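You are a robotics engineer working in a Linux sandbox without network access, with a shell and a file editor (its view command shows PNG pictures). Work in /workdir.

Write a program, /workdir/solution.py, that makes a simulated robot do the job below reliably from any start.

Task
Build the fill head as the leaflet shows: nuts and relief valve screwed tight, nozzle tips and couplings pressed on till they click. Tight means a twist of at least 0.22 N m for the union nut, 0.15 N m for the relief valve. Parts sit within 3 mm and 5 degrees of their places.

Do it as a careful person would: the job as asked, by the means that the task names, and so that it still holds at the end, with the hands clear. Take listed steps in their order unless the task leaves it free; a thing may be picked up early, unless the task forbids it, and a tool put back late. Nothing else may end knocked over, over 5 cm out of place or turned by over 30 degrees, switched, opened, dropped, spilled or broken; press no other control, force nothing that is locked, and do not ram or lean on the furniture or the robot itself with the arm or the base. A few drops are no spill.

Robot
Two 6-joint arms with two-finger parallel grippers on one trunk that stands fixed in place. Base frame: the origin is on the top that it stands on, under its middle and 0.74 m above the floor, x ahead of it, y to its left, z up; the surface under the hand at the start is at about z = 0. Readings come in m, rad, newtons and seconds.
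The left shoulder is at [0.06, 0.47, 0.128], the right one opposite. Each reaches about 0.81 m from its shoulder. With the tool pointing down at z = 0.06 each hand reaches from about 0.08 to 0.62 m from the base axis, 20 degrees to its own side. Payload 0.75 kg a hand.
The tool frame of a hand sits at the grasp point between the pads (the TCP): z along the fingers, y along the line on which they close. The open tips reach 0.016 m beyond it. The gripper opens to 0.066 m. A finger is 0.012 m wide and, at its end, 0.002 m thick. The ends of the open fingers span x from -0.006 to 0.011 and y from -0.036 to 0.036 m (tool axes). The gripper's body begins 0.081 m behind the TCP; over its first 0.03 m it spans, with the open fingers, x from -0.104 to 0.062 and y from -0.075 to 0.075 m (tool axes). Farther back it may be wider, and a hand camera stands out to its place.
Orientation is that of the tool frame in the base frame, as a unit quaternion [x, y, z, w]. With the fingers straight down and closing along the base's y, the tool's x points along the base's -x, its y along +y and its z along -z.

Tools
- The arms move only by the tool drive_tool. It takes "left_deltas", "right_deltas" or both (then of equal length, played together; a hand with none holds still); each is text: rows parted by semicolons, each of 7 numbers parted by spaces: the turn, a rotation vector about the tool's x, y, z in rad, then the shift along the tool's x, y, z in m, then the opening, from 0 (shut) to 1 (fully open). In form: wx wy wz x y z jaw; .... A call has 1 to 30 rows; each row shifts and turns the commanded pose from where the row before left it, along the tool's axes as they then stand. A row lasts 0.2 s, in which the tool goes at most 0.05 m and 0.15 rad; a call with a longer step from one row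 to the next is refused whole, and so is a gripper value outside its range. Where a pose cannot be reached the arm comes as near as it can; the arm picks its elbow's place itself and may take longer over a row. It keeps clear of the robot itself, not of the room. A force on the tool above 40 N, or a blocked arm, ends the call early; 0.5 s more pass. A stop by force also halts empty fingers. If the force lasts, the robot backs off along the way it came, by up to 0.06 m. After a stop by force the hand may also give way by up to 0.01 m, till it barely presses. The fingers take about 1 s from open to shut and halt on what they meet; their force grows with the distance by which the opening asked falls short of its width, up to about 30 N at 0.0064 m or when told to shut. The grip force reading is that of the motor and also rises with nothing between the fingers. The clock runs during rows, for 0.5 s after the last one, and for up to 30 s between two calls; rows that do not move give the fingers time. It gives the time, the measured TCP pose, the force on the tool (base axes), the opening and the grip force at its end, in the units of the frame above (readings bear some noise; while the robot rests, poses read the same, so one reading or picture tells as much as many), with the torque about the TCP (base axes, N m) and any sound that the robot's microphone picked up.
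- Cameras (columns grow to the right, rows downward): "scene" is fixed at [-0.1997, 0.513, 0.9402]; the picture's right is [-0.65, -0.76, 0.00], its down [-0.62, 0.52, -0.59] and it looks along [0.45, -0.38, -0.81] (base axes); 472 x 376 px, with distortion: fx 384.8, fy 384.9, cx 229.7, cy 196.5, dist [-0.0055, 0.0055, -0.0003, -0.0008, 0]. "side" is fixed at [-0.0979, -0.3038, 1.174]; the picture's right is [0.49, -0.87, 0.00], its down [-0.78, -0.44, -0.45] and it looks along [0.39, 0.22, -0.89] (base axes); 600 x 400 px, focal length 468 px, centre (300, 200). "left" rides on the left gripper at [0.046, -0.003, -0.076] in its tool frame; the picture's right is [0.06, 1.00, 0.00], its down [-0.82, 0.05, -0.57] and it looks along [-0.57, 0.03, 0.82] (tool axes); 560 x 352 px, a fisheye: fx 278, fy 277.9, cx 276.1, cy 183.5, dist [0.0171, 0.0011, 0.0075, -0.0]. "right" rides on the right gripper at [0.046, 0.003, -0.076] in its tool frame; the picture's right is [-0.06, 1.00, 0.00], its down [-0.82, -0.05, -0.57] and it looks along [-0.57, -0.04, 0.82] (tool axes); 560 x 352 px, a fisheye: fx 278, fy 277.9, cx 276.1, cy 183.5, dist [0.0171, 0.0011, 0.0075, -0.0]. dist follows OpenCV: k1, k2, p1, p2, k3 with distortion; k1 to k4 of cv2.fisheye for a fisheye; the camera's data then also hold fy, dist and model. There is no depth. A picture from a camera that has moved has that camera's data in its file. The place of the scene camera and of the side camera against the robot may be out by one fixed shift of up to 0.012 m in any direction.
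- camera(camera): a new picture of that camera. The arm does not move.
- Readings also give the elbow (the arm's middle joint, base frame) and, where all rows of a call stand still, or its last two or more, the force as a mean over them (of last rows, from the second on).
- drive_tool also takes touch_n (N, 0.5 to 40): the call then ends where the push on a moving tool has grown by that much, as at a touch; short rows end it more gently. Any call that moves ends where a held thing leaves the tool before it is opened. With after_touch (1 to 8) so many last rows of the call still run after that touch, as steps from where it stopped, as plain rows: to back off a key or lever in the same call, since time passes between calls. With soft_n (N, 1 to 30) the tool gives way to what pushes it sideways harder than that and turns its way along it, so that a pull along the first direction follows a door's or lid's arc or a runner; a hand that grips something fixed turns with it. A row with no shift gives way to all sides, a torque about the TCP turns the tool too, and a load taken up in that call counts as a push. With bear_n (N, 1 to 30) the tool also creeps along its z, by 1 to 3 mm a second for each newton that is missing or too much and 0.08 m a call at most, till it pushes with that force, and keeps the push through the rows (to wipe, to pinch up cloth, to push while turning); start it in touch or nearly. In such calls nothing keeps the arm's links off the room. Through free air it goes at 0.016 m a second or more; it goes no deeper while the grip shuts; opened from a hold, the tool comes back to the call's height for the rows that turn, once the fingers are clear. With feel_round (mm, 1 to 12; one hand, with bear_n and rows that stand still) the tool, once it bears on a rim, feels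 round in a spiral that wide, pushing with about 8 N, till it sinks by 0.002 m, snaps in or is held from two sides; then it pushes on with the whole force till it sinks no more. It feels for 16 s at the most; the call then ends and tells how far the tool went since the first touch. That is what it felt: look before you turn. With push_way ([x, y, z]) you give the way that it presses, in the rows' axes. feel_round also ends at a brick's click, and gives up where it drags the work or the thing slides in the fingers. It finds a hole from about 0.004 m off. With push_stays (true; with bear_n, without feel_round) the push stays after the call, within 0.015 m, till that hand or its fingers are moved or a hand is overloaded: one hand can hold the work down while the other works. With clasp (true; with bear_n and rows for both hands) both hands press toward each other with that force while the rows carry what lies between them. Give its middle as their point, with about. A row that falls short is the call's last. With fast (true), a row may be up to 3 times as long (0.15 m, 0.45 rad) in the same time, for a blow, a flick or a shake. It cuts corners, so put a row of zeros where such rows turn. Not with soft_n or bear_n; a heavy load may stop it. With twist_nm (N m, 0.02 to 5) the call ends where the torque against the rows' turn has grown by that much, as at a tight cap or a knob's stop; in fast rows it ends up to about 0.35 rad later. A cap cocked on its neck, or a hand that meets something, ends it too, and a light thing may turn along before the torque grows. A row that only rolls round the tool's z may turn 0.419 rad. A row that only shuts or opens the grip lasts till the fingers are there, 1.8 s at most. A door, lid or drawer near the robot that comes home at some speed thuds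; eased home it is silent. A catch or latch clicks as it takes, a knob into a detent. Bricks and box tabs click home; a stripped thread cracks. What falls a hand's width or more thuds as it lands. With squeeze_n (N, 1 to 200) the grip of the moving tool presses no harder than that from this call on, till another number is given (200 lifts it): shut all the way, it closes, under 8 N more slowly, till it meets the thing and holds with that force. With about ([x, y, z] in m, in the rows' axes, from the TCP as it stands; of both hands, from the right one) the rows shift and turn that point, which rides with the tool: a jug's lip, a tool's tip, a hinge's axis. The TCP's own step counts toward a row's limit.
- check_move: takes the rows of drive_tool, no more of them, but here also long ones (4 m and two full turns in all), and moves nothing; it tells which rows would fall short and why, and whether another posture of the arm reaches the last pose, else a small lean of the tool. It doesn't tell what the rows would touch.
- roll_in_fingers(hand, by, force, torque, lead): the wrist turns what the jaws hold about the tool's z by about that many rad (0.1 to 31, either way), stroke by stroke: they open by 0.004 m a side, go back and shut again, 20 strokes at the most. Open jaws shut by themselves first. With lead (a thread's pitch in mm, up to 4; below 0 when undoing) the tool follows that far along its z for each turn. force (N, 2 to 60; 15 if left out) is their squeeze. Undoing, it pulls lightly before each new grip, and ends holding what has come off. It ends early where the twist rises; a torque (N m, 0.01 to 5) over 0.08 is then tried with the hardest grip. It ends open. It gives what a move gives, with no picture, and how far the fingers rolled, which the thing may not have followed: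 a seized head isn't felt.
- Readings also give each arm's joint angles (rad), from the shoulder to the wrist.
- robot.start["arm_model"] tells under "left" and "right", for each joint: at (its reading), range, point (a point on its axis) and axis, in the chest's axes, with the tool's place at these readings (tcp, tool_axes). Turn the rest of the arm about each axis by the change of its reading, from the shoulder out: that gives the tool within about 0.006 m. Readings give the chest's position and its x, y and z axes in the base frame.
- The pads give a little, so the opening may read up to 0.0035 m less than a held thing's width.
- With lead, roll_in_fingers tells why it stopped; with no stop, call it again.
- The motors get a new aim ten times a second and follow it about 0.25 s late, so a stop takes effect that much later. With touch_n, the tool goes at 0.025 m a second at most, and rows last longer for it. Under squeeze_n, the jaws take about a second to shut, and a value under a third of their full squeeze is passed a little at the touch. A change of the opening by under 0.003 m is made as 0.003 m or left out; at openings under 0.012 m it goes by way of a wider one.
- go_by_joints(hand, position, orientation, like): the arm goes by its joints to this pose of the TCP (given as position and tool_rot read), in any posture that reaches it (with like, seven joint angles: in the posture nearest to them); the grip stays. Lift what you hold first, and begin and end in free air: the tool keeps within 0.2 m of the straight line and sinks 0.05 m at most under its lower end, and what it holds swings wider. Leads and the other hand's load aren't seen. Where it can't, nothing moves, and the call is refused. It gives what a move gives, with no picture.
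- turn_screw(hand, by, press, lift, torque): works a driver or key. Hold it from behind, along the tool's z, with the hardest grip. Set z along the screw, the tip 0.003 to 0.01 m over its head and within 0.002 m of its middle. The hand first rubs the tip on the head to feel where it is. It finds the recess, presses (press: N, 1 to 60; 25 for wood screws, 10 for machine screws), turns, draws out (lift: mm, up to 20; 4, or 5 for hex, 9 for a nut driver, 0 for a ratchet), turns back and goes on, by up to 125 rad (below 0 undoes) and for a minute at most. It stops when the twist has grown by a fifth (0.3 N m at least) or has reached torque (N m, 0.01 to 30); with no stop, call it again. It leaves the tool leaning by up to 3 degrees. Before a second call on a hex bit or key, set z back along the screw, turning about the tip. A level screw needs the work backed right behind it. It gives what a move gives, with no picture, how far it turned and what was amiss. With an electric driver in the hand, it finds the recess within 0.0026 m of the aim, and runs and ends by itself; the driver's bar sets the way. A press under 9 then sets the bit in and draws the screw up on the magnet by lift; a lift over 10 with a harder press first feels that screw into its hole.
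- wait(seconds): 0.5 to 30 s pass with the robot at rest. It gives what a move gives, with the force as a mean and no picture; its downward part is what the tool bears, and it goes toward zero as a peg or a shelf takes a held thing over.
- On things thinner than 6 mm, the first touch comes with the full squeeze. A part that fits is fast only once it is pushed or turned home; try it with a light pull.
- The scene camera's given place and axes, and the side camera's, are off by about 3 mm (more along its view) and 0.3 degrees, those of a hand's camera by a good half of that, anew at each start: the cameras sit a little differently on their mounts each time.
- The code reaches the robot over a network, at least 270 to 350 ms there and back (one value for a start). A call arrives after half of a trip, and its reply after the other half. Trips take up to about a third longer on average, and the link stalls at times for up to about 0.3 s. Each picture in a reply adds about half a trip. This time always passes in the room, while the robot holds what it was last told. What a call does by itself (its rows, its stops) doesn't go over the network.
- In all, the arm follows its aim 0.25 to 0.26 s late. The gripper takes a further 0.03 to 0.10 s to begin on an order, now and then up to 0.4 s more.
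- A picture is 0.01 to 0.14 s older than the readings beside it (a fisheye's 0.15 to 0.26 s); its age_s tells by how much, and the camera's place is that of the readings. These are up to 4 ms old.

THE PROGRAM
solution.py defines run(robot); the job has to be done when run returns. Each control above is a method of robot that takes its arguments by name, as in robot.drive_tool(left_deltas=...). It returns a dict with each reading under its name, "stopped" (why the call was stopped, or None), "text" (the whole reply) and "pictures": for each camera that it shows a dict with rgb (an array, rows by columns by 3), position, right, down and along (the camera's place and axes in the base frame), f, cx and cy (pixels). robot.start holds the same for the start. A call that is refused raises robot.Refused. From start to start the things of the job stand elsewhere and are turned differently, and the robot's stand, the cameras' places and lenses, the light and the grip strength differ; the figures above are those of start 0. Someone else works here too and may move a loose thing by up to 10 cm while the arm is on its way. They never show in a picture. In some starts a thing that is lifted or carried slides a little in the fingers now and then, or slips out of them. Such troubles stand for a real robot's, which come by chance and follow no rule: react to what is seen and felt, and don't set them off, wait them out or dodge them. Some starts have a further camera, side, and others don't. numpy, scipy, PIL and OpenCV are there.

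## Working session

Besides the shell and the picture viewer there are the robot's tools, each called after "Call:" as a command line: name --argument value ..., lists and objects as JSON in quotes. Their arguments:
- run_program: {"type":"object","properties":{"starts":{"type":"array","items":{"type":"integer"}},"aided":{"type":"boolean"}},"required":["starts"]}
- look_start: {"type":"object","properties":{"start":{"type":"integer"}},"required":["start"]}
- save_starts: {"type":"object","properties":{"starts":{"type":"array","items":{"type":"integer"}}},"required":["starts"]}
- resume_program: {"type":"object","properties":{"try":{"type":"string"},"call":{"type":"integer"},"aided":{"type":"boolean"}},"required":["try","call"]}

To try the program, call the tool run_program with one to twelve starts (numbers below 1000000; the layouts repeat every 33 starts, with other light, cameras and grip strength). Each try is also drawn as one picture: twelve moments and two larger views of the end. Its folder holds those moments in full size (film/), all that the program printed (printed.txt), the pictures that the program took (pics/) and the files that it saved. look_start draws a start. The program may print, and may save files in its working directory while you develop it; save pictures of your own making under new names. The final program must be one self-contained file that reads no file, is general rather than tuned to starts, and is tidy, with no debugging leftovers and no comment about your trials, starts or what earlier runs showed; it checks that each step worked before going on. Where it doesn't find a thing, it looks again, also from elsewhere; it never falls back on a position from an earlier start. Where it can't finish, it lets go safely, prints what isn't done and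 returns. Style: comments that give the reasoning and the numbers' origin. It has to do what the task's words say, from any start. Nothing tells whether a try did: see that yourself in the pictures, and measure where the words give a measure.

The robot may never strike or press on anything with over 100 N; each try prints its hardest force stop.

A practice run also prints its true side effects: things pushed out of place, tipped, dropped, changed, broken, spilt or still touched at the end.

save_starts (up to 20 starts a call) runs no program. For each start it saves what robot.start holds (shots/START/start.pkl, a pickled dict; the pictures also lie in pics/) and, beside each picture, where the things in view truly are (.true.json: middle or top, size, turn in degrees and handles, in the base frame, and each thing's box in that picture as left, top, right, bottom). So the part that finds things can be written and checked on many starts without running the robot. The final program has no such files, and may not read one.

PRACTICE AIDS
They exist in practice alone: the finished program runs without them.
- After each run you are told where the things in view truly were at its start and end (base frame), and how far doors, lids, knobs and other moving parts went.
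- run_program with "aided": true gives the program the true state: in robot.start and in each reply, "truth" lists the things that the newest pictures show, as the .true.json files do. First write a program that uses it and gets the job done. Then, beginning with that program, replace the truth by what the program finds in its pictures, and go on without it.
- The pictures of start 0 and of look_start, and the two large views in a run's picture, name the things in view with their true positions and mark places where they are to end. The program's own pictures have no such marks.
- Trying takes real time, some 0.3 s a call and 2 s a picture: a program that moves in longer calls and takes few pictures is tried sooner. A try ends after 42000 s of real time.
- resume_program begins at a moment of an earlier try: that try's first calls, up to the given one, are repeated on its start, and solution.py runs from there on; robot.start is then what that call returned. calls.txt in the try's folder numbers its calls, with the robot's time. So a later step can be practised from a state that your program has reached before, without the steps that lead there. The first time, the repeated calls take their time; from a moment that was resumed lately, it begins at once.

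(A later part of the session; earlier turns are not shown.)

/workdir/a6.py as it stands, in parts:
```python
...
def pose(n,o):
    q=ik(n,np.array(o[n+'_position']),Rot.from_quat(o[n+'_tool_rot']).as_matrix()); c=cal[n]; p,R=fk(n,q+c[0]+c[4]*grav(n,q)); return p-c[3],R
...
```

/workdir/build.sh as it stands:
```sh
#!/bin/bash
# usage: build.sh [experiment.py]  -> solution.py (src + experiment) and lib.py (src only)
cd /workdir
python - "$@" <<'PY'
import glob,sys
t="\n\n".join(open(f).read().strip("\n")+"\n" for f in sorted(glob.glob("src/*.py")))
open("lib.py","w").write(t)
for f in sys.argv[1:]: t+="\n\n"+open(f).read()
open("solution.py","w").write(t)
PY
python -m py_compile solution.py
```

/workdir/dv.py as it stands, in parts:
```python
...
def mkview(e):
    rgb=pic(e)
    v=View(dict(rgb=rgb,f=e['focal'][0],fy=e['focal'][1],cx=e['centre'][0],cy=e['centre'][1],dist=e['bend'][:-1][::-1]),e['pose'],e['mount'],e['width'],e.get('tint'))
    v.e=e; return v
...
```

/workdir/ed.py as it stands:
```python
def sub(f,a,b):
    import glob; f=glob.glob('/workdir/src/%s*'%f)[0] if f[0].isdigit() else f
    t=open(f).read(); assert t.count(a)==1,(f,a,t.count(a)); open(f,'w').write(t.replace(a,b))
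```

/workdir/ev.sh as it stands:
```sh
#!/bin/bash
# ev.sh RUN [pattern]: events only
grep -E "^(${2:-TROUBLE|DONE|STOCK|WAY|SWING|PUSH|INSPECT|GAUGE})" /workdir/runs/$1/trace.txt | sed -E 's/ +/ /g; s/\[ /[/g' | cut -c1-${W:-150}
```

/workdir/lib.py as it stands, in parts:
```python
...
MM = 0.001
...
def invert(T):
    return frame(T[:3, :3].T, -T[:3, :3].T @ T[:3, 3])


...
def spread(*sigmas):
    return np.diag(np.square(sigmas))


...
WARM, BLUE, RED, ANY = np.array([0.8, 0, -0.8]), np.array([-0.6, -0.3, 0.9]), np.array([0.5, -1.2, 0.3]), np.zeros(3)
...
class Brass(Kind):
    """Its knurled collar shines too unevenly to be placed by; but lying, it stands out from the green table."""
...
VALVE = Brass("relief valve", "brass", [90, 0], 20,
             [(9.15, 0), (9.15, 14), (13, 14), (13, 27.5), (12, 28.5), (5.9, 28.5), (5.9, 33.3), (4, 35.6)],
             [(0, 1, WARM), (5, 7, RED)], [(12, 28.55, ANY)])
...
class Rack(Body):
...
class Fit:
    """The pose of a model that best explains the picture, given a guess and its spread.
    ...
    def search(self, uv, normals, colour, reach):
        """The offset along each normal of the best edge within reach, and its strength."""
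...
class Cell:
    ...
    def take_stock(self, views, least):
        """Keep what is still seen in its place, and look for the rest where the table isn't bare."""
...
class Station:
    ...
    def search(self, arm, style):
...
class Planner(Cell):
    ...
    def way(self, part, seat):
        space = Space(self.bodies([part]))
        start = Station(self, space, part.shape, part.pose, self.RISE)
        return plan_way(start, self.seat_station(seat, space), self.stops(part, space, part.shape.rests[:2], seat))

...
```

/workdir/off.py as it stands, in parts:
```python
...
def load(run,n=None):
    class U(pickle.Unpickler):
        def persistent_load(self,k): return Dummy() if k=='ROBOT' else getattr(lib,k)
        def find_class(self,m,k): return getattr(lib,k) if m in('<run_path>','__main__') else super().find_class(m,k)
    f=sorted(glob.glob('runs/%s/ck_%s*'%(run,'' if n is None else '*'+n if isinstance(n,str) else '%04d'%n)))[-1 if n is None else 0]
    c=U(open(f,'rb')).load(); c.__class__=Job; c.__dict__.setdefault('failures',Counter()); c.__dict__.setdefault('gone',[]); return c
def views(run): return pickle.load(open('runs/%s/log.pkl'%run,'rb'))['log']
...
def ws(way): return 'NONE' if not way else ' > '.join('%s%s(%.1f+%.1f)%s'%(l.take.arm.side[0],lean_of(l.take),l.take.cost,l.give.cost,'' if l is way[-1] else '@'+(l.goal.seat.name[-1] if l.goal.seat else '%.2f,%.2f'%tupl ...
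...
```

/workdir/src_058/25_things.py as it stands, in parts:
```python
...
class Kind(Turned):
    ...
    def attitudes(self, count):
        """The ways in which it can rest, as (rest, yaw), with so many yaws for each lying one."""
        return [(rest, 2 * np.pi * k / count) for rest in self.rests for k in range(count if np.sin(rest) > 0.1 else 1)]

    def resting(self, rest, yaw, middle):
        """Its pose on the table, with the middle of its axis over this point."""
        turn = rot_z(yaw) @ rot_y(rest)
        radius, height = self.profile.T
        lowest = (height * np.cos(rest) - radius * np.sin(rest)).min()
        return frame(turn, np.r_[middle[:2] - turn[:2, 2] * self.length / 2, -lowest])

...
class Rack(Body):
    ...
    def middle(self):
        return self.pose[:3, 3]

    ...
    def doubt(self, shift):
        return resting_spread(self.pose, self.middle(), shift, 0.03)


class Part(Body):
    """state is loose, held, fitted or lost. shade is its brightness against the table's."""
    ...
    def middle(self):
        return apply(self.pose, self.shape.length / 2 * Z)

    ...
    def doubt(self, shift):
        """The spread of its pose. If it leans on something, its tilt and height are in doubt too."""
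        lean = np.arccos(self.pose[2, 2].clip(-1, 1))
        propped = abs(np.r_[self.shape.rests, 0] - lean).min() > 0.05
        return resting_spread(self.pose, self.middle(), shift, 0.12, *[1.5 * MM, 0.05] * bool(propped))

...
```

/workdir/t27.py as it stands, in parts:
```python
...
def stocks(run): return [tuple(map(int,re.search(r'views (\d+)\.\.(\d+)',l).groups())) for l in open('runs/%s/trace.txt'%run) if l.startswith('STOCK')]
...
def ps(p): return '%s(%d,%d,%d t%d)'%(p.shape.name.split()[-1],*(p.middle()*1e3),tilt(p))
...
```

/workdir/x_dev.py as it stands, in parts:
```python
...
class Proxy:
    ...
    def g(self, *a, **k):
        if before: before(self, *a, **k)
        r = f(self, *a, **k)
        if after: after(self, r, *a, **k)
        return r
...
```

```bash
cd /workdir && cat > e27.py <<'E'
from ed import sub
sub('25', '''VALVE = Brass("relief valve", "brass", [90, 0], 20,
             [(9.15, 0), (9.15, 14), (13, 14), (13, 27.5), (12, 28.5), (5.9, 28.5), (5.9, 33.3), (4, 35.6)],
             [(0, 1, WARM), (5, 7, RED)], [(12, 28.55, ANY)])''', '''VALVE = Brass("relief valve", "brass", [90, 0, 137], 20,
              [(9.15, 0), (9.15, 14), (13, 14), (13, 27.5), (12, 28.5), (5.9, 28.5), (5.9, 33.3), (4, 35.6)],
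              [(0, 1, WARM), (5, 7, RED)], [(12, 28.55, ANY)])''')
E
python e27.py && ./build.sh x_dev.py && cat t27.py && cat > t67.py <<'E'
from t27 import *
for spec in sys.argv[1:]:
    run,k=spec.split(':'); c=load(run,'survey'); c.parts=[]; c.rack=[Rack(r.pose) for r in c.rack]; L=views(run); a,b=stocks(run)[int(k)]
    V=[mkview(L[i]) for i in range(a,b+1)]; _i=lib.identify; out=[]
    def idf(*a): r=_i(*a); out.extend(x for x in r if x[1].shape is VALVE); return r
    lib.identify=idf; c.take_stock(V,.44); lib.identify=_i
    p=[x for x in c.parts if x.shape is VALVE]
    print(spec,*['%s%.2f'%(ps(p),v) for v,p in sorted(out,key=lambda e:-e[0])][:4],'->',*map(ps,p),flush=True)
    if int(k): print('    ',ws(c.way(p[0],c.seats[0])))
E
(python t67.py 059_start86:1 059_start86:2 059_start86:3 059_start86:0 059_start79:0 059_start80:0 059_start81:0 059_start83:0 2>/dev/null > /tmp/a.txt &  python t67.py 059_start85:0 059_start87:0 059_start121:0 055_start82:0 055_start84:0 055_start98:0 055_start102:0 055_start104:0 055_start106:0 2>/dev/null > /tmp/b.txt; wait); cat /tmp/a.txt /tmp/b.txt
```

```text
# first-stage stock on recorded surveys: clarities of accepted and rejected
from off import *
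import re
def stocks(run): return [tuple(map(int,re.search(r'views (\d+)\.\.(\d+)',l).groups())) for l in open('runs/%s/trace.txt'%run) if l.startswith('STOCK')]
def tilt(p): return np.degrees(np.arccos(p.pose[2,2].clip(-1,1)))
def ps(p): return '%s(%d,%d,%d t%d)'%(p.shape.name.split()[-1],*(p.middle()*1e3),tilt(p))
if __name__=='__main__':
  for run in sys.argv[1:]:
    c=load(run,'survey'); ref=c.parts; c.parts=[]; c.rack=[]; L=views(run); a,b=stocks(run)[0]
    V=[mkview(L[i]) for i in range(a,b+1)]; rec=[]; _c=lib.clarity
    def cl(body,*a,**k): v=_c(body,*a,**k); rec.append((v,body)); return v
    lib.clarity=cl; _i=lib.identify
    def idn(*a):
        r=_i(*a); rec[-len(r) or len(rec):]=r; return r
    lib.identify=idn; t=time.time(); c.take_stock(V,.44); lib.clarity=_c; lib.identify=_i
    val={id(b):v for v,b in rec}; out=[]
    for k in KINDS: out.append(k.name.split()[-1]+' '+'/'.join('%.2f'%v for v in sorted(val[id(p)] for p in c.parts if p.shape is k)[:2]))
    bad=[ps(p) for p in c.parts if not any(q.shape is p.shape and norm(q.middle()-p.middle())<.004 and q.pose[:3,2]@p.pose[:3,2]>.98 for q in ref)]
    def wrong(p): return isinstance(p,Part) and not any(q.shape is p.shape and norm(q.middle()-p.middle())<.012 and q.pose[:3,2]@p.pose[:3,2]>.8 for q in ref)
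    def margin(v,p): return min([val[id(q)]-v for q in c.parts if norm(q.middle()-p.middle())<.02],default=9)
    w=[(v,p) for v,p in rec if wrong(p)]
    print(run,'%.0fs'%(time.time()-t),'rack %.2f'%val[id(c.rack[0])],*out,'sh',*['%.2f'%p.shade for p in c.parts if p.shape is COUPLING],'miss',[k.name for k in c.missing()],bad,'| margin',*['%.2f %s'%(margin(v,p),ps(p)) for v,p in sorted(w,key=lambda e:margin(*e))[:1]],'| stray',*['%.2f %s'%(v,ps(p)) for v,p in sorted(w,key=lambda e:-e[0]) if margin(v,p)==9][:1],flush=True)
059_start86:1 valve(564,-360,15 t138)0.80 valve(563,-361,16 t137)0.58 valve(565,-360,15 t136)0.53 valve(566,-359,12 t89)0.47 -> valve(564,-360,15 t138)
     r-106(1.6+0.7)@0.14,-0.06 > r-62(1.0+1.7)
059_start86:2 valve(567,-360,15 t137)0.52 valve(564,-357,16 t136)0.48 valve(565,-358,12 t89)0.48 valve(567,-357,16 t137)0.44 -> valve(567,-360,15 t137)
     r-106(1.1+0.7)@0.14,-0.06 > r-62(1.0+1.7)
059_start86:3 valve(564,-360,15 t138)0.82 valve(565,-357,15 t136)0.57 valve(566,-359,12 t89)0.49 valve(566,-364,16 t137)0.47 -> valve(564,-360,15 t138)
     r-106(1.6+0.7)@0.14,-0.06 > r-62(1.0+1.7)
059_start86:0 valve(583,-347,12 t89)0.71 valve(582,-347,15 t136)0.53 valve(581,-348,14 t136)0.52 valve(585,-345,13 t90)0.46 -> valve(583,-347,12 t89)
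059_start79:0 valve(153,-242,11 t89)0.58 valve(152,-240,15 t137)0.45 valve(153,-242,12 t90)0.44 valve(156,-242,15 t136)0.44 -> valve(153,-242,11 t89)
059_start80:0 valve(370,-222,11 t90)0.74 valve(370,-221,15 t136)0.69 valve(370,-219,13 t89)0.45 valve(370,-220,15 t137)0.44 -> valve(370,-222,11 t90)
059_start81:0 valve(517,-241,12 t90)0.68 valve(516,-243,15 t136)0.55 valve(520,-241,13 t90)0.46 valve(516,-242,15 t136)0.44 -> valve(517,-241,12 t90)
059_start83:0 valve(242,-387,11 t90)0.66 valve(243,-387,15 t136)0.50 valve(242,-386,15 t136)0.48 valve(241,-386,13 t90)0.40 -> valve(242,-387,11 t90)
059_start85:0 valve(76,-243,12 t89)0.54 valve(77,-242,16 t136)0.54 valve(76,-243,12 t89)0.53 valve(76,-243,12 t89)0.40 -> valve(76,-243,12 t89)
059_start87:0 valve(400,-252,12 t89)0.67 valve(400,-252,12 t89)0.64 valve(400,-251,15 t137)0.56 valve(401,-252,15 t137)0.52 -> valve(400,-252,12 t89)
059_start121:0 valve(149,-110,12 t90)0.60 valve(149,-110,15 t136)0.57 valve(150,-110,16 t136)0.53 valve(152,-112,12 t89)0.47 -> valve(149,-110,12 t90)
055_start82:0 valve(536,-414,11 t89)0.64 valve(536,-414,11 t89)0.64 valve(530,-414,15 t137)0.55 valve(538,-413,12 t90)0.51 -> valve(536,-414,11 t89)
055_start84:0 valve(433,-129,11 t89)0.68 valve(432,-130,15 t137)0.56 valve(432,-130,16 t137)0.45 valve(434,-127,12 t89)0.42 -> valve(433,-129,11 t89)
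055_start98:0 valve(189,-330,12 t89)0.67 valve(190,-331,15 t137)0.49 valve(193,-332,15 t136)0.47 valve(190,-331,13 t90)0.45 -> valve(189,-330,12 t89)
055_start102:0 valve(229,-271,11 t89)0.70 valve(230,-270,15 t136)0.52 valve(229,-271,15 t137)0.48 valve(227,-270,13 t90)0.44 -> valve(229,-271,11 t89)
055_start104:0 valve(326,-476,12 t90)0.70 valve(326,-475,15 t136)0.56 valve(325,-476,15 t137)0.47 valve(326,-479,12 t90)0.40 -> valve(326,-476,12 t90)
055_start106:0 valve(449,-113,12 t89)0.57 valve(450,-113,15 t137)0.56 valve(449,-113,15 t137)0.40 valve(450,-117,12 t89)0.38 -> valve(449,-113,12 t89)
```

```bash
cd /workdir && cat > t68.py <<'E'
import glob,re,collections,numpy as np
D=collections.defaultdict(list)
for f in sorted(glob.glob('runs/05[2359]_*/trace.txt')):
    kind=None; first=False
    for l in open(f):
        m=re.search(r'WAY (.*?) \[',l)
        if m: kind=re.sub(r' \d| on .*|grey |black ','',m.group(1)); first=True; way=l.strip()
        m=re.search(r'v(\d+) held n(\d+) q([\d.]+)/([\d.]+)',l)
        if m and first: D[kind].append((max(float(m.group(3)),float(m.group(4))),f[5:-10],m.group(1),way[-45:])); first=False
for k,v in D.items():
    v.sort(); print(k,len(v),np.round(np.percentile([x[0] for x in v],[0,5,25,50]),2)); [print('    ',x) for x in v[:3]]
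E
python t68.py
```

```text
removal nozzle tip 7 [0.66 0.7  0.78 0.79]
     (0.66, '055_start82', '49', " ('right', '106', '2.5', array([174.,  10.]))")
     (0.78, '053_start72', '271', "t', '90/270/0.5', '1.0', array([168., -40.]))")
     (0.79, '055_start84', '86', "t', '90/270/0.5', '1.2', array([168.,   0.]))")
relief valve 43 [0.22 0.38 0.74 0.81]
     (0.22, '059_start86', '161', 'relief valve [ 567. -359.   13.] r37(2.1+1.1)')
     (0.36, '055_start84', '90', '4. -129.   11.] r-90(0.7+0.6) > l-62(1.1+1.7)')
     (0.37, '053_start73', '49', '1. -112.   12.] r-90(0.5+0.4) > l-62(1.4+1.8)')
fill tube 135 [0.58 0.63 0.71 0.75]
     (0.58, '055_start98', '64', 'AY fill tube 4 [441. 218.  66.] l-25(0.6+2.1)')
     (0.59, '052_start62', '67', 'AY fill tube 3 [337. 191.  66.] l-37(1.7+2.0)')
     (0.59, '055_start98', '79', 'AY fill tube 1 [467. 350.  66.] l-12(0.3+0.3)')
union nut 133 [0.24 0.7  0.79 0.86]
     (0.24, '059_start86', '330', 'WAY union nut 1 [176.   0.  17.] r52(2.4+1.9)')
     (0.38, '053_start77', '204', 'WAY union nut 1 [181.  19.  17.] l52(1.2+1.7)')
     (0.45, '052_start68', '93', '[377. -12.   9.] r12(3.3+0.7) > r-25(1.2+1.2)')
can bell 149 [0.65 0.74 0.81 0.84]
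     (0.65, '055_start106', '229', '356. -559.   21.] r-25(0.8+0.5) > l0(0.0+0.0)')
     (0.69, '055_start84', '193', 'Y can bell 2 [  84. -287.   14.] r25(0.6+3.0)')
     (0.7, '055_start106', '186', 'Y can bell 2 [ 519. -306.   15.] r25(0.8+3.0)')
nozzle tip 300 [0.45 0.52 0.59 0.63]
     (0.45, '055_start106', '237', ' [162. -46.   8.] r-52(2.8+2.5) > r0(0.7+1.0)')
     (0.47, '053_start72', '279', ' [120. -61.   9.] r-52(2.6+2.7) > l0(0.7+1.6)')
     (0.47, '059_start79', '217', '4 [180. -60.   9.] r37(4.2+1.9) > r0(0.7+1.0)')
coupling 177 [0.4  0.54 0.6  0.66]
     (0.4, '055_start106', '275', '2.] r90(2.1+0.5) > r37(4.4+1.9) > r0(0.5+2.3)')
     (0.44, '053_start72', '288', '1.] r90(0.8+0.5) > r37(4.5+2.0) > r0(0.5+2.3)')
     (0.45, '055_start98', '310', 'coupling on BEER [160. 178.  24.] l0(0.5+2.3)')
removal coupling 13 [0.29 0.36 0.55 0.59]
     (0.29, '059_start121', '50', "', '108/292/0.2', '7.8', array([139., -32.]))")
     (0.41, '059_start79', '50', "t', '90/270/0.5', '1.3', array([136.,  20.]))")
     (0.54, '053_start72', '54', "t', '90/180/0.5', '1.0', array([ 88., 141.]))")
removal relief valve 1 [0.59 0.59 0.59 0.59]
     (0.59, '052_start67', '50', "', '108/112/0.5', '2.5', array([155.,  -9.]))")
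removal union nut 2 [0.39 0.39 0.4  0.42]
     (0.39, '053_start77', '196', "ft', '126/0/0.5', '2.9', array([172.,  25.]))")
     (0.45, '059_start86', '326', "ht', '126/0/0.5', '2.9', array([176.,   8.]))")
```

```bash
cd /workdir && cp src_058/25_things.py src/ && cat > e27.py <<'E'
from ed import sub
sub('25', '''VALVE = Brass("relief valve", "brass", [90, 0], 20,
             [(9.15, 0), (9.15, 14), (13, 14), (13, 27.5), (12, 28.5), (5.9, 28.5), (5.9, 33.3), (4, 35.6)],
             [(0, 1, WARM), (5, 7, RED)], [(12, 28.55, ANY)])''', '''VALVE = Brass("relief valve", "brass", [90, 0], 20,
              [(9.15, 0), (9.15, 14), (13, 14), (13, 27.5), (12, 28.5), (5.9, 28.5), (5.9, 33.3), (4, 35.6)],
              [(0, 1, WARM), (5, 7, RED)], [(12, 28.55, ANY)])''')
sub('25', '''    colour), and some rims, (radius, height, colour).
    """

''', '''    colour), and some rims, (radius, height, colour).
    """

    rare_rests = ()     # those that only a fall brings about, and only a close look tells from the others

''')
sub('25', '''    def attitudes(self, count):
        """The ways in which it can rest, as (rest, yaw), with so many yaws for each lying one."""
        return [(rest, 2 * np.pi * k / count) for rest in self.rests for k in range(count if np.sin(rest) > 0.1 else 1)]
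''', '''    def attitudes(self, count, rare=False):
        """The ways in which it can rest, as (rest, yaw), with so many yaws for each lying one."""
        return [(rest, 2 * np.pi * k / count) for rest in [*self.rests, *self.rare_rests * rare]
                for k in range(count if np.sin(rest) > 0.1 else 1)]
''')
sub('25', '''it stands out from the green table."""

''', '''it stands out from the green table."""

    rare_rests = (np.radians(137),)     # on the edges of its collar and its cap

''')
sub('50', "kind.attitudes(12)]", "kind.attitudes(12, True)]")
E
python e27.py && ./build.sh x_dev.py && cat > t69.py <<'E'
from off import *
import re
for f in sorted(glob.glob('runs/05[359]_*/trace.txt')):
    run=f[5:-10]; L=views(run); way=None; todo=[]
    for l in open(f):
        if l.startswith('WAY'): way=l
        m=re.search(r'v(\d+) (fit_of|sight_loose) n',l)
        if m and way and 'valve' in way and int(m.group(1)) not in todo: todo.append(int(m.group(1)))
    out=[]
    for i in todo:
        v=mkview(L[i]); g=next(x for x in L[i]['fits'] if x[0] in('fit_of','sight_loose')); p=Part(VALVE,v.pose@g[2])
        def q(p): 
            f=Fit(v,invert(v.pose)@p.pose,p.doubt(2.5*MM)+spread(*[2e-3]*3,*[1*MM]*3),p.edges); return f.quality*(f.matched>=20)
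        r=max(q(Part(VALVE,VALVE.resting(np.radians(137),yaw,p.middle()))) for yaw in np.arange(12)*np.pi/6)
        out.append('t%d %.2f/%.2f'%(np.degrees(np.arccos(p.pose[2,2].clip(-1,1))),q(p),r))
    print(run,*out,flush=True)
E
python t69.py 2>/dev/null
```

```text
053_start71 t90 0.58/0.52
053_start72 t89 0.67/0.55
053_start73 t89 0.72/0.47 t90 0.73/0.49 t89 0.73/0.46
053_start74 t90 0.84/0.48 t90 0.87/0.48 t90 0.78/0.45
053_start75 t90 0.73/0.44
053_start76 t90 0.63/0.51
053_start77 t88 0.76/0.44
053_start78 t90 0.76/0.50
055_start102 t89 0.76/0.47
055_start104 t90 0.59/0.45
055_start106 t89 0.67/0.45 t90 0.61/0.48 t89 0.75/0.48 t90 0.76/0.48
055_start107 t90 0.77/0.51 t90 0.79/0.49 t90 0.74/0.45
055_start109 t90 0.65/0.51
055_start82 t89 0.73/0.45
055_start84 t89 0.75/0.50 t89 0.74/0.43 t90 0.64/0.44
055_start98 t89 0.83/0.47 t89 0.76/0.47 t90 0.62/0.43
059_start121 t90 0.73/0.50
059_start79 t89 0.65/0.47
059_start80 t90 0.77/0.46
059_start81 t90 0.74/0.65
059_start83 t90 0.71/0.47
059_start85 t89 0.00/0.00 t90 0.67/0.42
059_start86 t89 0.81/0.48 t90 0.23/0.70 t90 0.25/0.74 t89 0.40/0.66 t89 0.63/0.47 t89 0.70/0.46 t89 0.63/0.56
059_start87 t89 0.65/0.46
```

```bash
cd /workdir; grep -n -A22 "^def resumed" x_dev.py; cat x_e.py
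```

```text
130:def resumed(robot, run, n, seats=None, recover=False):
131-    job = restore(Proxy(robot), run, n); everything = job.seats
132-    try:
133-        todo = [job.seats[i] for i in seats] if seats else [s for s in job.seats if not s.done]
134-        for seat in todo:
135-            for attempt in range(4):
136-                try:
137-                    if attempt or recover: job.recover(seat); recover = False
138-                    job.step(seat); break
139-                except Trouble as e: print(seat.name, e)
140-            else: break
141-        job.finish()
142-    finally: dump(job)
_restore0, _sits0, FORCED = restore, Job.sits, set()
def restore(*a):
    job = _restore0(*a)
    seat = next(s for s in job.seats if s.name == 'nozzle tip 3'); seat.done = False
    return job
def _sits(self, seat, share):
    if share == 0.5 and seat.name not in FORCED and seat.name != 'nozzle tip 3':
        FORCED.add(seat.name); return False
    return _sits0(self, seat, share)
Job.sits = _sits
def run(robot): resumed(robot, '056_start74', 1203, recover=True)
```

```bash
cd /workdir && echo "def run(robot): resumed(robot, '059_start86', 111, [0], recover=True)" > x_e.py && ./build.sh x_dev.py x_e.py
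```

```text
(no output)
```

Call:
resume_program --try "059_start86" --call 111

```text
start 86: the program ran to its end; ended at 870 s after 232 calls; force stops 0; side effects: none; picture: runs/060_start86/film.png
truly, at the start (base frame, m): fill tube middle [0.475, 0.309, 0.066], turned -103.0 degrees; can bell middle [0.438, -0.129, 0.015], turned -48.0 degrees; fill tube middle [0.465, 0.265, 0.066], turned -103.0 degrees; can bell middle [0.36, -0.322, 0.015], turned -32.0 degrees; fill tube middle [0.455, 0.221, 0.066], turned -103.0 degrees; can bell middle [0.187, -0.124, 0.015], turned 74.0 degrees; fill tube middle [0.445, 0.177, 0.066], turned -103.0 degrees; can bell middle [0.161, -0.226, 0.015], turned 53.0 degrees; union nut middle [0.209, 0.008, 0.009], turned -41.0 degrees; nozzle tip middle [0.253, -0.331, 0.009], turned 55.0 degrees; union nut middle [0.126, 0.05, 0.009], turned -15.0 degrees; nozzle tip middle [0.179, -0.365, 0.009], turned -22.0 degrees; union nut middle [0.152, 0.288, 0.009], turned -116.0 degrees; nozzle tip middle [0.281, -0.395, 0.009], turned -56.0 degrees; union nut middle [0.362, 0.154, 0.009], turned 149.0 degrees; nozzle tip middle [0.505, -0.551, 0.009], turned 74.0 degrees
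truly, at the end (base frame, m): fill tube middle [0.475, 0.309, 0.066], turned -103.0 degrees; can bell middle [0.438, -0.129, 0.015], turned -48.0 degrees; fill tube middle [0.465, 0.265, 0.066], turned -103.0 degrees; can bell middle [0.36, -0.322, 0.015], turned -32.0 degrees; fill tube middle [0.455, 0.221, 0.066], turned -103.0 degrees; can bell middle [0.187, -0.124, 0.015], turned 74.0 degrees; fill tube middle [0.445, 0.177, 0.066], turned -103.0 degrees; can bell middle [0.161, -0.226, 0.015], turned 53.0 degrees; union nut middle [0.209, 0.008, 0.009], turned -41.0 degrees; nozzle tip middle [0.253, -0.331, 0.009], turned 55.0 degrees; union nut middle [0.126, 0.05, 0.009], turned -15.0 degrees; nozzle tip middle [0.179, -0.365, 0.009], turned -22.0 degrees; union nut middle [0.152, 0.288, 0.009], turned -116.0 degrees; nozzle tip middle [0.281, -0.395, 0.009], turned -56.0 degrees; union nut middle [0.362, 0.154, 0.009], turned 149.0 degrees; nozzle tip middle [0.505, -0.551, 0.009], turned 74.0 degrees
relief valve the relief valve lies another way round
```

```bash
cd /workdir && ./ev.sh 060_start86 | head -30; cat runs/060_start86/printed.txt; rm -rf runs/060_start86/pics
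```

```text
STOCK 188 461s cpu 12 mem 266 views 0..35 missing [] rack 1 leaflet 2
WAY relief valve [568. -367. 13.] r-62(1.2+1.7)
TROUBLE the relief valve lies another way round < sight_loose take bring step resumed
STOCK 266 651s cpu 24 mem 269 views 37..72 missing [] rack 1 leaflet 2
WAY relief valve [566. -361. 13.] r-106(2.4+0.8) > l-62(1.4+1.9)
WAY relief valve [139. -36. 13.] l-52(1.7+1.5)
GAUGE relief valve [0.7 -0.2 3.6] ax [0.2 -0. ]
SWING right lean 0 [585. 261. 423.]
GAUGE relief valve [-0.1 0.5 4.5] ax [0.1 -0.3]
GAUGE relief valve [0. 0.5 3.4] ax [-0.2 -0.5]
GAUGE relief valve [-0. 0.5 1.9] ax [-0. -0.3]
GAUGE relief valve [0.5 0.7 0.8] ax [-0.8 -0.6]
GAUGE relief valve [0.3 0.7 0.3] ax [-0.6 -0.7]
DONE relief valve 342 864s cpu 28 mem 269
relief valve the relief valve lies another way round
```

View /workdir/runs/060_start86/film.png

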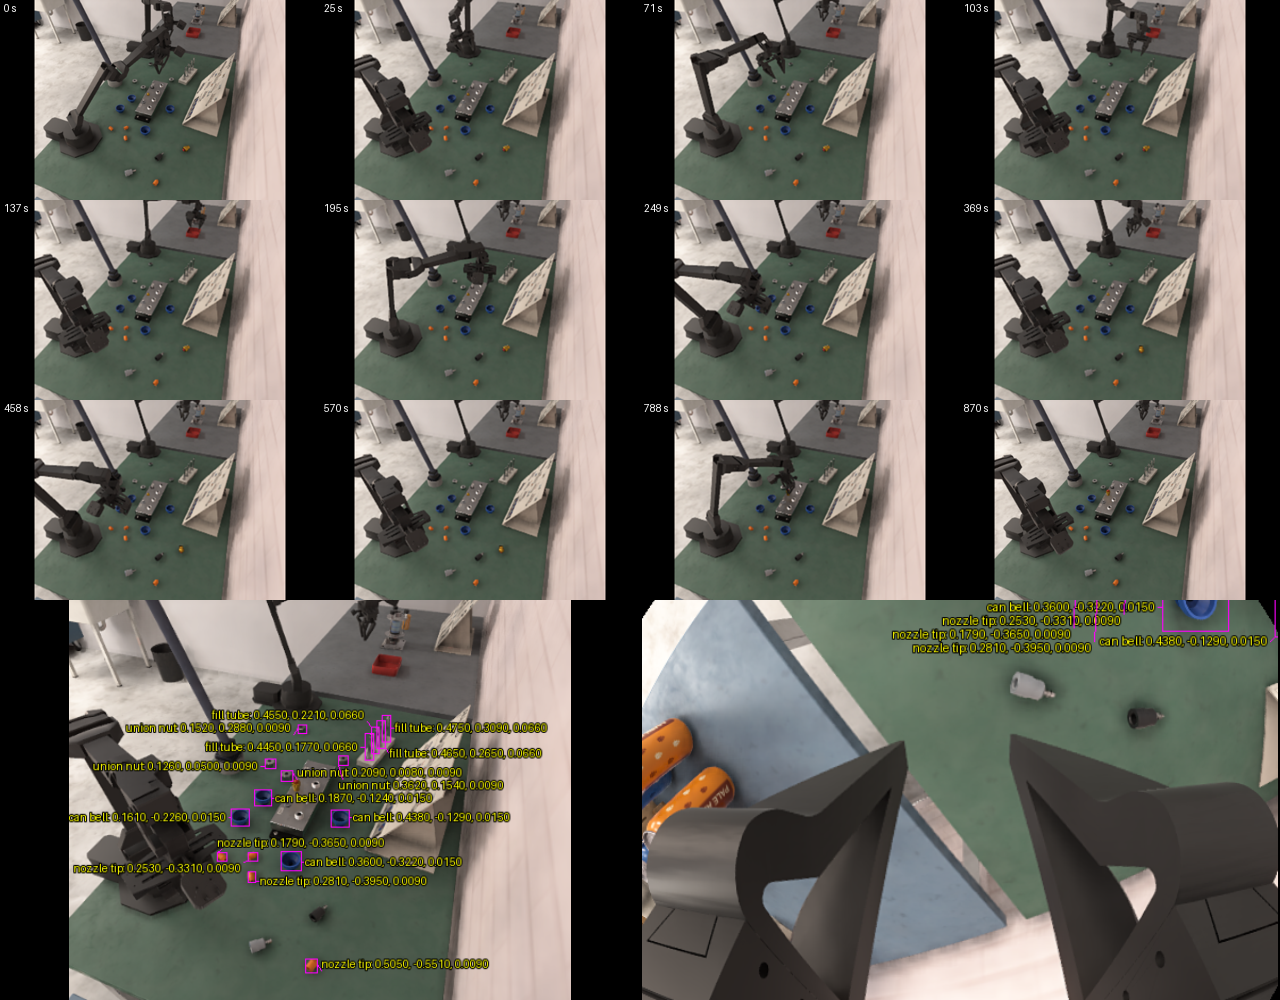

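```bash
cd /workdir; cat src/10_geometry.py src/40_arm.py
```

```text
"""Builds the fill head: relief valve, fill tubes, union nuts, can bells, nozzle tips, couplings.

The arms' readings are degrees off, so everything is placed by the hand cameras:

1. Each arm looks at the bolted manifold from several postures and learns its own errors.
2. The table is surveyed from above, and the loose parts are found by their outlines.
3. Seat by seat, in the leaflet's order, a part is brought over: set down and taken anew on
   the way where no one grip will do. It is then screwed or pressed home, and its height gauged.
4. Whatever doesn't work out raises Trouble: the hands are cleared, the seat and the table are
   looked at again, and the step is tried anew, by another grip if there is one.

Lengths are in m and angles in rad, unless they are said to be otherwise.
"""
import re
from collections import Counter, namedtuple
from copy import copy
from functools import lru_cache
from itertools import islice, product

import cv2
import numpy as np
from scipy.ndimage import binary_dilation, binary_erosion, label
from scipy.spatial import ConvexHull
from scipy.spatial.transform import Rotation

X, Y, Z = np.eye(3)
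MM = 0.001


# --------------------------------------------------------------------------
# Poses: 4 x 4 matrices. A twist is a turn (rad) followed by a shift (m).
# --------------------------------------------------------------------------

def rot_y(a):
    c, s = np.cos(a), np.sin(a)
    return np.array([[c, 0, s], [0, 1, 0], [-s, 0, c]])


def rot_z(a):
    c, s = np.cos(a), np.sin(a)
    return np.array([[c, -s, 0], [s, c, 0], [0, 0, 1]])


def frame(turn=None, at=(0, 0, 0)):
    T = np.eye(4)
    if turn is not None:
        T[:3, :3] = turn
    T[:3, 3] = at
    return T


def invert(T):
    return frame(T[:3, :3].T, -T[:3, :3].T @ T[:3, 3])


def apply(T, points):
    return np.asarray(points) @ T[:3, :3].T + T[:3, 3]


def shifted(T, by):
    return frame(at=by) @ T


def from_twist(x):
    return frame(cv2.Rodrigues(np.array(x[:3], float))[0], x[3:])


def to_twist(T):
    return np.r_[Rotation.from_matrix(T[:3, :3]).as_rotvec(), T[:3, 3]]


def steps(poses):
    """The twists that lead from each pose to the next."""
    return [to_twist(invert(a) @ b) for a, b in zip(poses, poses[1:])]


def carry_over(T):
    """The matrix that takes a small twist in T's own axes to one in its parent's."""
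    R, (x, y, z) = T[:3, :3], T[:3, 3]
    skew = np.array([[0, -z, y], [z, 0, -x], [-y, x, 0]])
    return np.block([[R, np.zeros((3, 3))], [skew @ R, R]])


def norm(v):
    return np.linalg.norm(v, axis=-1)


def unit(v):
    return v / (norm(v)[..., None] + 1e-12)


def heading(v):
    return np.arctan2(v[1], v[0])


def wrap(a):
    return (a + np.pi) % (2 * np.pi) - np.pi


def along(axis, at):
    """A pose at this point with its z along this axis."""
    axis = unit(np.asarray(axis, float))
    return frame(rot_z(heading(axis)) @ rot_y(np.arccos(np.clip(axis[2], -1, 1))), at)


def spread(*sigmas):
    return np.diag(np.square(sigmas))


# --------------------------------------------------------------------------
# The arms. Joints: waist, shoulder, elbow, forearm roll, wrist pitch, tool roll.
# --------------------------------------------------------------------------

# Link lengths from robot.start["arm_model"].
UPPER_ARM, FOREARM, HAND = np.array([0.05955, 0, 0.3]), 0.3, 0.1997
# Inside the joints' ranges, and away from the stretched elbow and the straight wrist.
LOWEST = np.array([-2.95, -1.65, 0.37, -2.85, 0.25, -2.9])
HIGHEST = np.array([2.95, 1.21, 3.0, 2.85, 2.17, 2.9])
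# N m / rad, from the readings of force against the joints' deflections.
STIFFNESS = np.array([43, 265, 227, 10.4, 37, 10.4])
POINTING_DOWN = np.diag([-1.0, 1, -1])
# The robot keeps a hand well away from its arm's base. Probed with check_move, that is as if each of these
# points of the tool (x, y, z, distance) had to keep its distance from the base's middle, give or take 20 mm.
BERTHS = np.array([(0, 33, -86, 167), (0, -33, -86, 167), (0, 36, -17, 138), (0, -36, -17, 138), (-105, 0, -143, 139)]) * MM
BERTH_DOUBT = 20 * MM


class Trouble(Exception):
    """A step has not worked out; the text says how."""


def tool_turn(azimuth, tilt):
    """Fingers down, then raised by tilt towards the azimuth; the fisheye is then underneath."""
    return rot_z(azimuth) @ rot_y(-tilt) @ POINTING_DOWN


class Arm:
    """One arm: where its tool truly is, and how to get it to a pose in spite of friction.

    The readings differ from the truth by degrees. A Kalman filter, fed by pictures of the
    manifold, learns the reasons: joint offsets, sag under gravity, play in the forearm, the
    base's place and the camera's mount. A last part holds only near the latest picture.
    """

    OFFSETS, SAG, PLAY, BASE, MOUNT, LOCAL = (slice(0, 6), slice(6, 10), 10, slice(11, 14),
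                                              slice(14, 20), slice(20, 26))
    LOCAL_SPREAD = spread(1e-3, 1.5e-3, 2e-3, 5e-3, 4e-3, 3e-3)

    def __init__(self, robot, side):
        self.robot, self.side = robot, side
        self.sign = 1 if side == "left" else -1
        self.shoulder = np.add(robot.start["arm_model"][side]["point"][1], robot.start["chest position"])
        self.clicked = False
        self.read(robot.start)
        self.given_mount = invert(self.forward(self.q)) @ picture_pose(robot.start["pictures"][side])
        self.state = np.zeros(26)
        self.covariance = spread(0.02, 0.02, 0.025, 0.05, 0.05, 0.05, 1.5e-3, 3e-3, 0.01, 0.01, 0.01,
                                 0.008, 0.008, 0.005, *[0.003] * 3, *[0.002] * 3, *[0] * 6)
        self.covariance[self.LOCAL, self.LOCAL] = self.LOCAL_SPREAD
        self.last_look = self.q
        self.command, self.aim, self.direction = self.q, self.q, np.zeros(6)
        self.jaw = self.jaw_sent = 1.0
        self.held = self.grip = self.style = self.table_tint = None
        # The pose from which the hand last went down to its work, and its opening there.
        self.above, self.opening = None, FULL_OPENING

    # ---- kinematics

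    def links(self, q):
        """The frames of upper arm, forearm, forearm's end and tool."""
        upper = frame(rot_z(q[0]) @ rot_y(q[1]), self.shoulder)
        fore = upper @ frame(rot_y(q[2]), UPPER_ARM)
        wrist = fore @ frame(rot_z(q[3]), FOREARM * Z)
        pitch = rot_y(q[4])
        return upper, fore, wrist, wrist @ frame(pitch @ rot_z(q[5]), HAND * pitch[:, 2])

    def forward(self, q):
        return self.links(q)[3]

    def inverse(self, T):
        """The joints for a pose, with the wrist pitched down; None if it is out of reach."""
        wrist = T[:3, 3] - HAND * T[:3, 2] - self.shoulder
        upper, slant = norm(UPPER_ARM), np.arctan2(UPPER_ARM[0], UPPER_ARM[2])
        cosine = (wrist @ wrist - upper ** 2 - FOREARM ** 2) / (2 * upper * FOREARM)
        if abs(cosine) > 1:
            return None
        bend, waist = np.arccos(cosine), heading(wrist)
        lean = np.arctan2(norm(wrist[:2]), wrist[2]) - np.arctan2(FOREARM * np.sin(bend), upper + FOREARM * cosine)
        M = (rot_z(waist) @ rot_y(lean + bend)).T @ T[:3, :3]
        return np.array([waist, lean - slant, bend + slant, np.arctan2(M[1, 2], M[0, 2]),
                         np.arccos(np.clip(M[2, 2], -1, 1)), np.arctan2(M[2, 1], -M[2, 0])])

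    def gravity(self, q):
        """The torque of the arm's own weight on each joint; the masses (kg) are estimates."""
        upper, fore, wrist, tool = self.links(q)
        hand = 0.8 * (apply(tool, [-0.01, 0, -0.1]) - wrist[:3, 3])
        from_elbow = hand + 0.8 * FOREARM * fore[:3, 2] + 0.73 * 0.187 * fore[:3, 2]
        from_shoulder = from_elbow + upper[:3, :3] @ (1.53 * UPPER_ARM + 0.79 * 0.207 * Z)
        moments = np.array([from_shoulder, from_elbow, hand, hand])
        axes = np.array([upper[:3, 1], upper[:3, 1], fore[:3, 2], wrist[:3, 1]])
        return np.r_[0, 9.81 * (moments[:, 0] * axes[:, 1] - moments[:, 1] * axes[:, 0]), 0]

    def berth(self, q):
        """About how much nearer to its base the robot would let the hand come."""
        return (norm(apply(self.forward(q), BERTHS[:, :3]) - [*self.shoulder[:2], 0.03]) - BERTHS[:, 3]).min()

    def allows(self, path):
        """Whether the robot would let the hand go along this path, and 4 mm nearer to the base too."""
        inward = unit((self.shoulder - self.forward(path[-1])[:3, 3]) * [1, 1, 0]) * 4 * MM
        poses = [self.forward(q) for q in np.linspace(self.command, raised(self, path[0], 0.12, 0), 9)]
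        poses += [shifted(self.forward(q + self.lag(q, np.zeros(6))), inward) for q in path]
        return "robot's body" not in self.robot.check_move(**self.rows(steps(poses)))["text"]

    # ---- the true pose

    def nearness(self, q):
        return np.exp(-norm(q - self.last_look) / 0.8)

    def error(self, q, state, torque):
        """True joints minus read ones."""
        error = state[self.OFFSETS] + state[self.LOCAL] * self.nearness(q) + np.r_[0, state[self.SAG], 0] * torque
        error[3] += state[self.PLAY] * np.tanh(torque[3] / 0.05)
        return error

    def tool(self, q=None):
        q = self.q if q is None else q
        return shifted(self.forward(q + self.error(q, self.state, self.gravity(q))), self.state[self.BASE])

    def mount(self):
        return self.given_mount @ from_twist(self.state[self.MOUNT])

    def joints_for(self, T, exact=True):
        """The readings at which the tool truly has this pose; None outside the safe ranges.

        Plans are made without exact, and keep some of the range for later corrections.
        """
        true = self.inverse(shifted(T, -self.state[self.BASE]))
        if true is None:
            return None
        q = true - self.state[self.OFFSETS]
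        for _ in range(2 if exact else 0):
            q = true - self.error(q, self.state, self.gravity(q))
        return q if np.minimum(q - LOWEST, HIGHEST - q).min() > (0 if exact else 0.05) else None

    def look(self):
        """A new picture. The camera's pose comes from the joints: the one sent with it is 1 to 2 mm out."""
        picture = self.robot.camera(camera=self.side)["pictures"][self.side]
        kept = self.nearness(self.q)
        self.state[self.LOCAL] *= kept
        self.covariance[self.LOCAL] *= kept
        self.covariance[:, self.LOCAL] *= kept
        self.covariance[self.LOCAL, self.LOCAL] += (1 - 0.95 * kept ** 2) * self.LOCAL_SPREAD
        self.last_look = self.q
        return View(picture, self.tool() @ self.mount(), self.mount(), self.width, self.table_tint)

    def sensitivity(self, model):
        """How the state moves a model at this pose in the picture, as a twist in its axes."""
        torque = self.gravity(self.q)

        def camera(state):
            tool = shifted(self.forward(self.q + self.error(self.q, state, torque)), state[self.BASE])
            return tool @ self.given_mount @ from_twist(state[self.MOUNT])

        back = invert(model) @ camera(self.state)
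        return np.array([to_twist(back @ invert(camera(self.state + 1e-5 * e)) @ model) / 1e-5
                         for e in np.eye(len(self.state))]).T

    def learn(self, sensitivity, fit):
        """Take in a fit whose guess and spread came from the state by this sensitivity."""
        change, self.covariance = fit.correct(self.covariance, sensitivity)
        self.state = self.state + change

    def learn_mount(self, view):
        """The open fingers show where the camera sits on the hand."""
        sensitivity = np.zeros((6, len(self.state)))
        sensitivity[:, self.MOUNT] = -carry_over(view.mount)
        covariance = sensitivity @ self.covariance @ sensitivity.T + spread(*[1e-3] * 3, *[0.15 * MM] * 3)
        edges = finger_edges(self.width)
        fit = Fit(view, invert(view.mount), covariance, lambda eye: edges, view.lit)
        if fit.share < 0.7:
            return False
        self.learn(sensitivity, fit)
        view.mount, view.pose = self.mount(), self.tool() @ self.mount()
        return True

    # ---- moving

    def read(self, reply):
        self.reply = reply
        turn = Rotation.from_quat(reply[self.side + "_tool_rot"]).as_matrix()
        q = self.inverse(frame(turn, reply[self.side + "_position"]))
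        self.q = self.joint_readings(reply) if q is None else q
        self.width, self.thrust = reply[self.side + "_gripper_width"], reply[self.side + "_force"][2]
        self.clicked |= bool(re.search("heard:.*(snap|click)", reply.get("text", "")))

    def joint_signs(self):
        """The left arm counts its waist and its two rolls the other way round."""
        return np.array([-self.sign, 1, 1, -self.sign, 1, -self.sign])

    def joint_readings(self, reply):
        return np.delete(reply[self.side + "_joint angles"], 2) * self.joint_signs()

    def lag(self, q, direction):
        """Command minus reading for joints that arrive in this direction (from measured steps)."""
        torque = self.gravity(q)
        sag = np.array([0, 3, 7.5, 0, 1, 0]) + np.array([0, 2.8, 0, 8, 5, 0]) * torque
        friction = np.array([2.2, 9.5, 7.5, 2.5, 3.3, 2.8]) + np.array([0, 1.35, 0, 0, 0, 0]) * abs(torque)
        return (direction * friction - sag) * 1e-3

    def yielding(self, q, point):
        """How far (rad) each joint gives when this point of the tool pushes with one newton along x, y or z."""
        places = [apply(self.forward(q + 1e-5 * e), point) for e in np.eye(6)]
        return (places - apply(self.forward(q), point)) / 1e-5 / STIFFNESS[:, None]

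    def synchronise(self):
        """Make the robot's commanded pose a known one: rows only tell changes."""
        command = self.q + self.lag(self.q, np.zeros(6))
        T = self.forward(command)
        self.read(self.robot.go_by_joints(
            hand=self.side, position=T[:3, 3].tolist(), orientation=Rotation.from_matrix(T[:3, :3]).as_quat().tolist(),
            like=np.insert(command * self.joint_signs(), 2, 0).tolist()))
        self.command, self.aim, self.direction = command, self.q, np.zeros(6)

    def rows(self, twists):
        return {self.side + "_deltas": ";".join(" ".join(f"{v:.7f}" for v in (*twist, self.jaw)) for twist in twists)}

    def send(self, commands, step=45 * MM, pause=1, **options):
        """Drive the commanded joints through these values, a row going one step at the most."""
        poses, last = [self.forward(self.command)], self.command
        for command in commands:
            count = 1
            while True:
                part = [self.forward(last + (command - last) * (k + 1) / count) for k in range(count)]
                rows = np.array(steps(poses[-1:] + part))
                excess = max(norm(rows[:, :3]).max() / 0.14, norm(rows[:, 3:]).max() / step,
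                             abs(command - last).max() / count / 0.2)
                if excess <= 1:
                    break
                count = max(count + 1, int(count * excess))
            poses, last = poses + part, command
        # A row that only changes the opening lasts till the fingers are there.
        rows = [np.zeros(6)] * int(self.jaw != self.jaw_sent) + steps(poses) + [np.zeros(6)] * pause
        self.jaw_sent = self.jaw
        for first in range(0, len(rows), 30):
            self.read(self.robot.drive_tool(**self.rows(rows[first:first + 30]), **options))
            barred = "out of reach" in self.reply["text"]
            if barred or self.reply["stopped"]:
                # A stop puts the command where the tool is, but keeps most of what held the arm up.
                self.command = self.q + 0.75 * self.lag(self.q, np.zeros(6))
                self.aim, self.direction = self.q, np.zeros(6)
                self.check_load()
                if barred:
                    raise Trouble("the " + self.side + " arm would meet the robot's own body")
                return False
        self.command = last
        self.check_load()
        return True

    def check_load(self):
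        if self.held and self.width < 3 * MM:
            part, self.held = self.held, None
            part.pose, part.state = self.tool() @ self.grip, "lost"
            raise Trouble("the " + part.shape.name + " has slipped out of the fingers")

    def follow(self, path, free=True, load=0, **options):
        """Bring the readings through these joint values; load is what the joints will give by.

        False if the robot stopped the move.
        """
        commands, travel = [], np.ptp([self.aim, *path], axis=0)
        if travel.max() > 0.8:      # in a long move, joints that stand still creep to their command
            self.direction = self.direction * (travel > 0.01)
        for q in path:
            self.direction = np.where(abs(q - self.aim) > 1.2e-3, np.sign(q - self.aim), self.direction)
            self.aim = q
            commands.append(q + self.lag(q, self.direction) + load)
        if not self.send(commands, **options):
            return False
        if free:
            self.trim()
        return True

    def trim(self):
        """Book what a free move has left over as an error in the command, so the next makes up for it.

        The tool's place drifts slowly, so most of its error stays; its turn mostly scatters.
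        """
        aimed, reached = self.forward(self.aim), self.forward(self.q)
        standing = self.inverse(frame(aimed[:3, :3], reached[:3, 3]))
        if standing is not None and norm(reached[:3, 3] - aimed[:3, 3]) < 16 * MM:
            self.command = self.command + 0.7 * (standing - self.aim) + 0.25 * (self.q - standing)

    def miss(self, T, point=(0, 0, 0)):
        """How far a point that rides with the tool is from where this pose would have it."""
        return apply(T, point) - apply(self.tool(), point)

    def home_in(self, T, point=(0, 0, 0), within=0.5 * MM):
        """Come down to the pose again until a point of the tool is that near its place, seen from above.

        Every joint backs off and arrives the way it will go on, so that friction acts alike each time.
        Arrivals still scatter, so a little more is allowed with each try.
        """
        for allowed in within + 0.1 * MM * np.arange(9):
            q, above = self.joints_for(T), self.joints_for(shifted(T, 3 * MM * Z))
            if q is None or above is None or norm(self.miss(T, point) * [1, 1, 0.25]) < allowed:
                return
            onward = np.where(abs(q - above) > 0.4e-3, np.sign(q - above), np.where(self.direction < 0, -1, 1))
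            back = q - onward * np.maximum(abs(q - above), [3e-3, 6e-3, 4e-3, 3e-3, 3e-3, 3e-3])
            self.follow([back, back, q])

    def set_jaw(self, width, **options):
        self.jaw = float(np.clip(width / FULL_OPENING, 0, 1))
        self.send([], **options)
```

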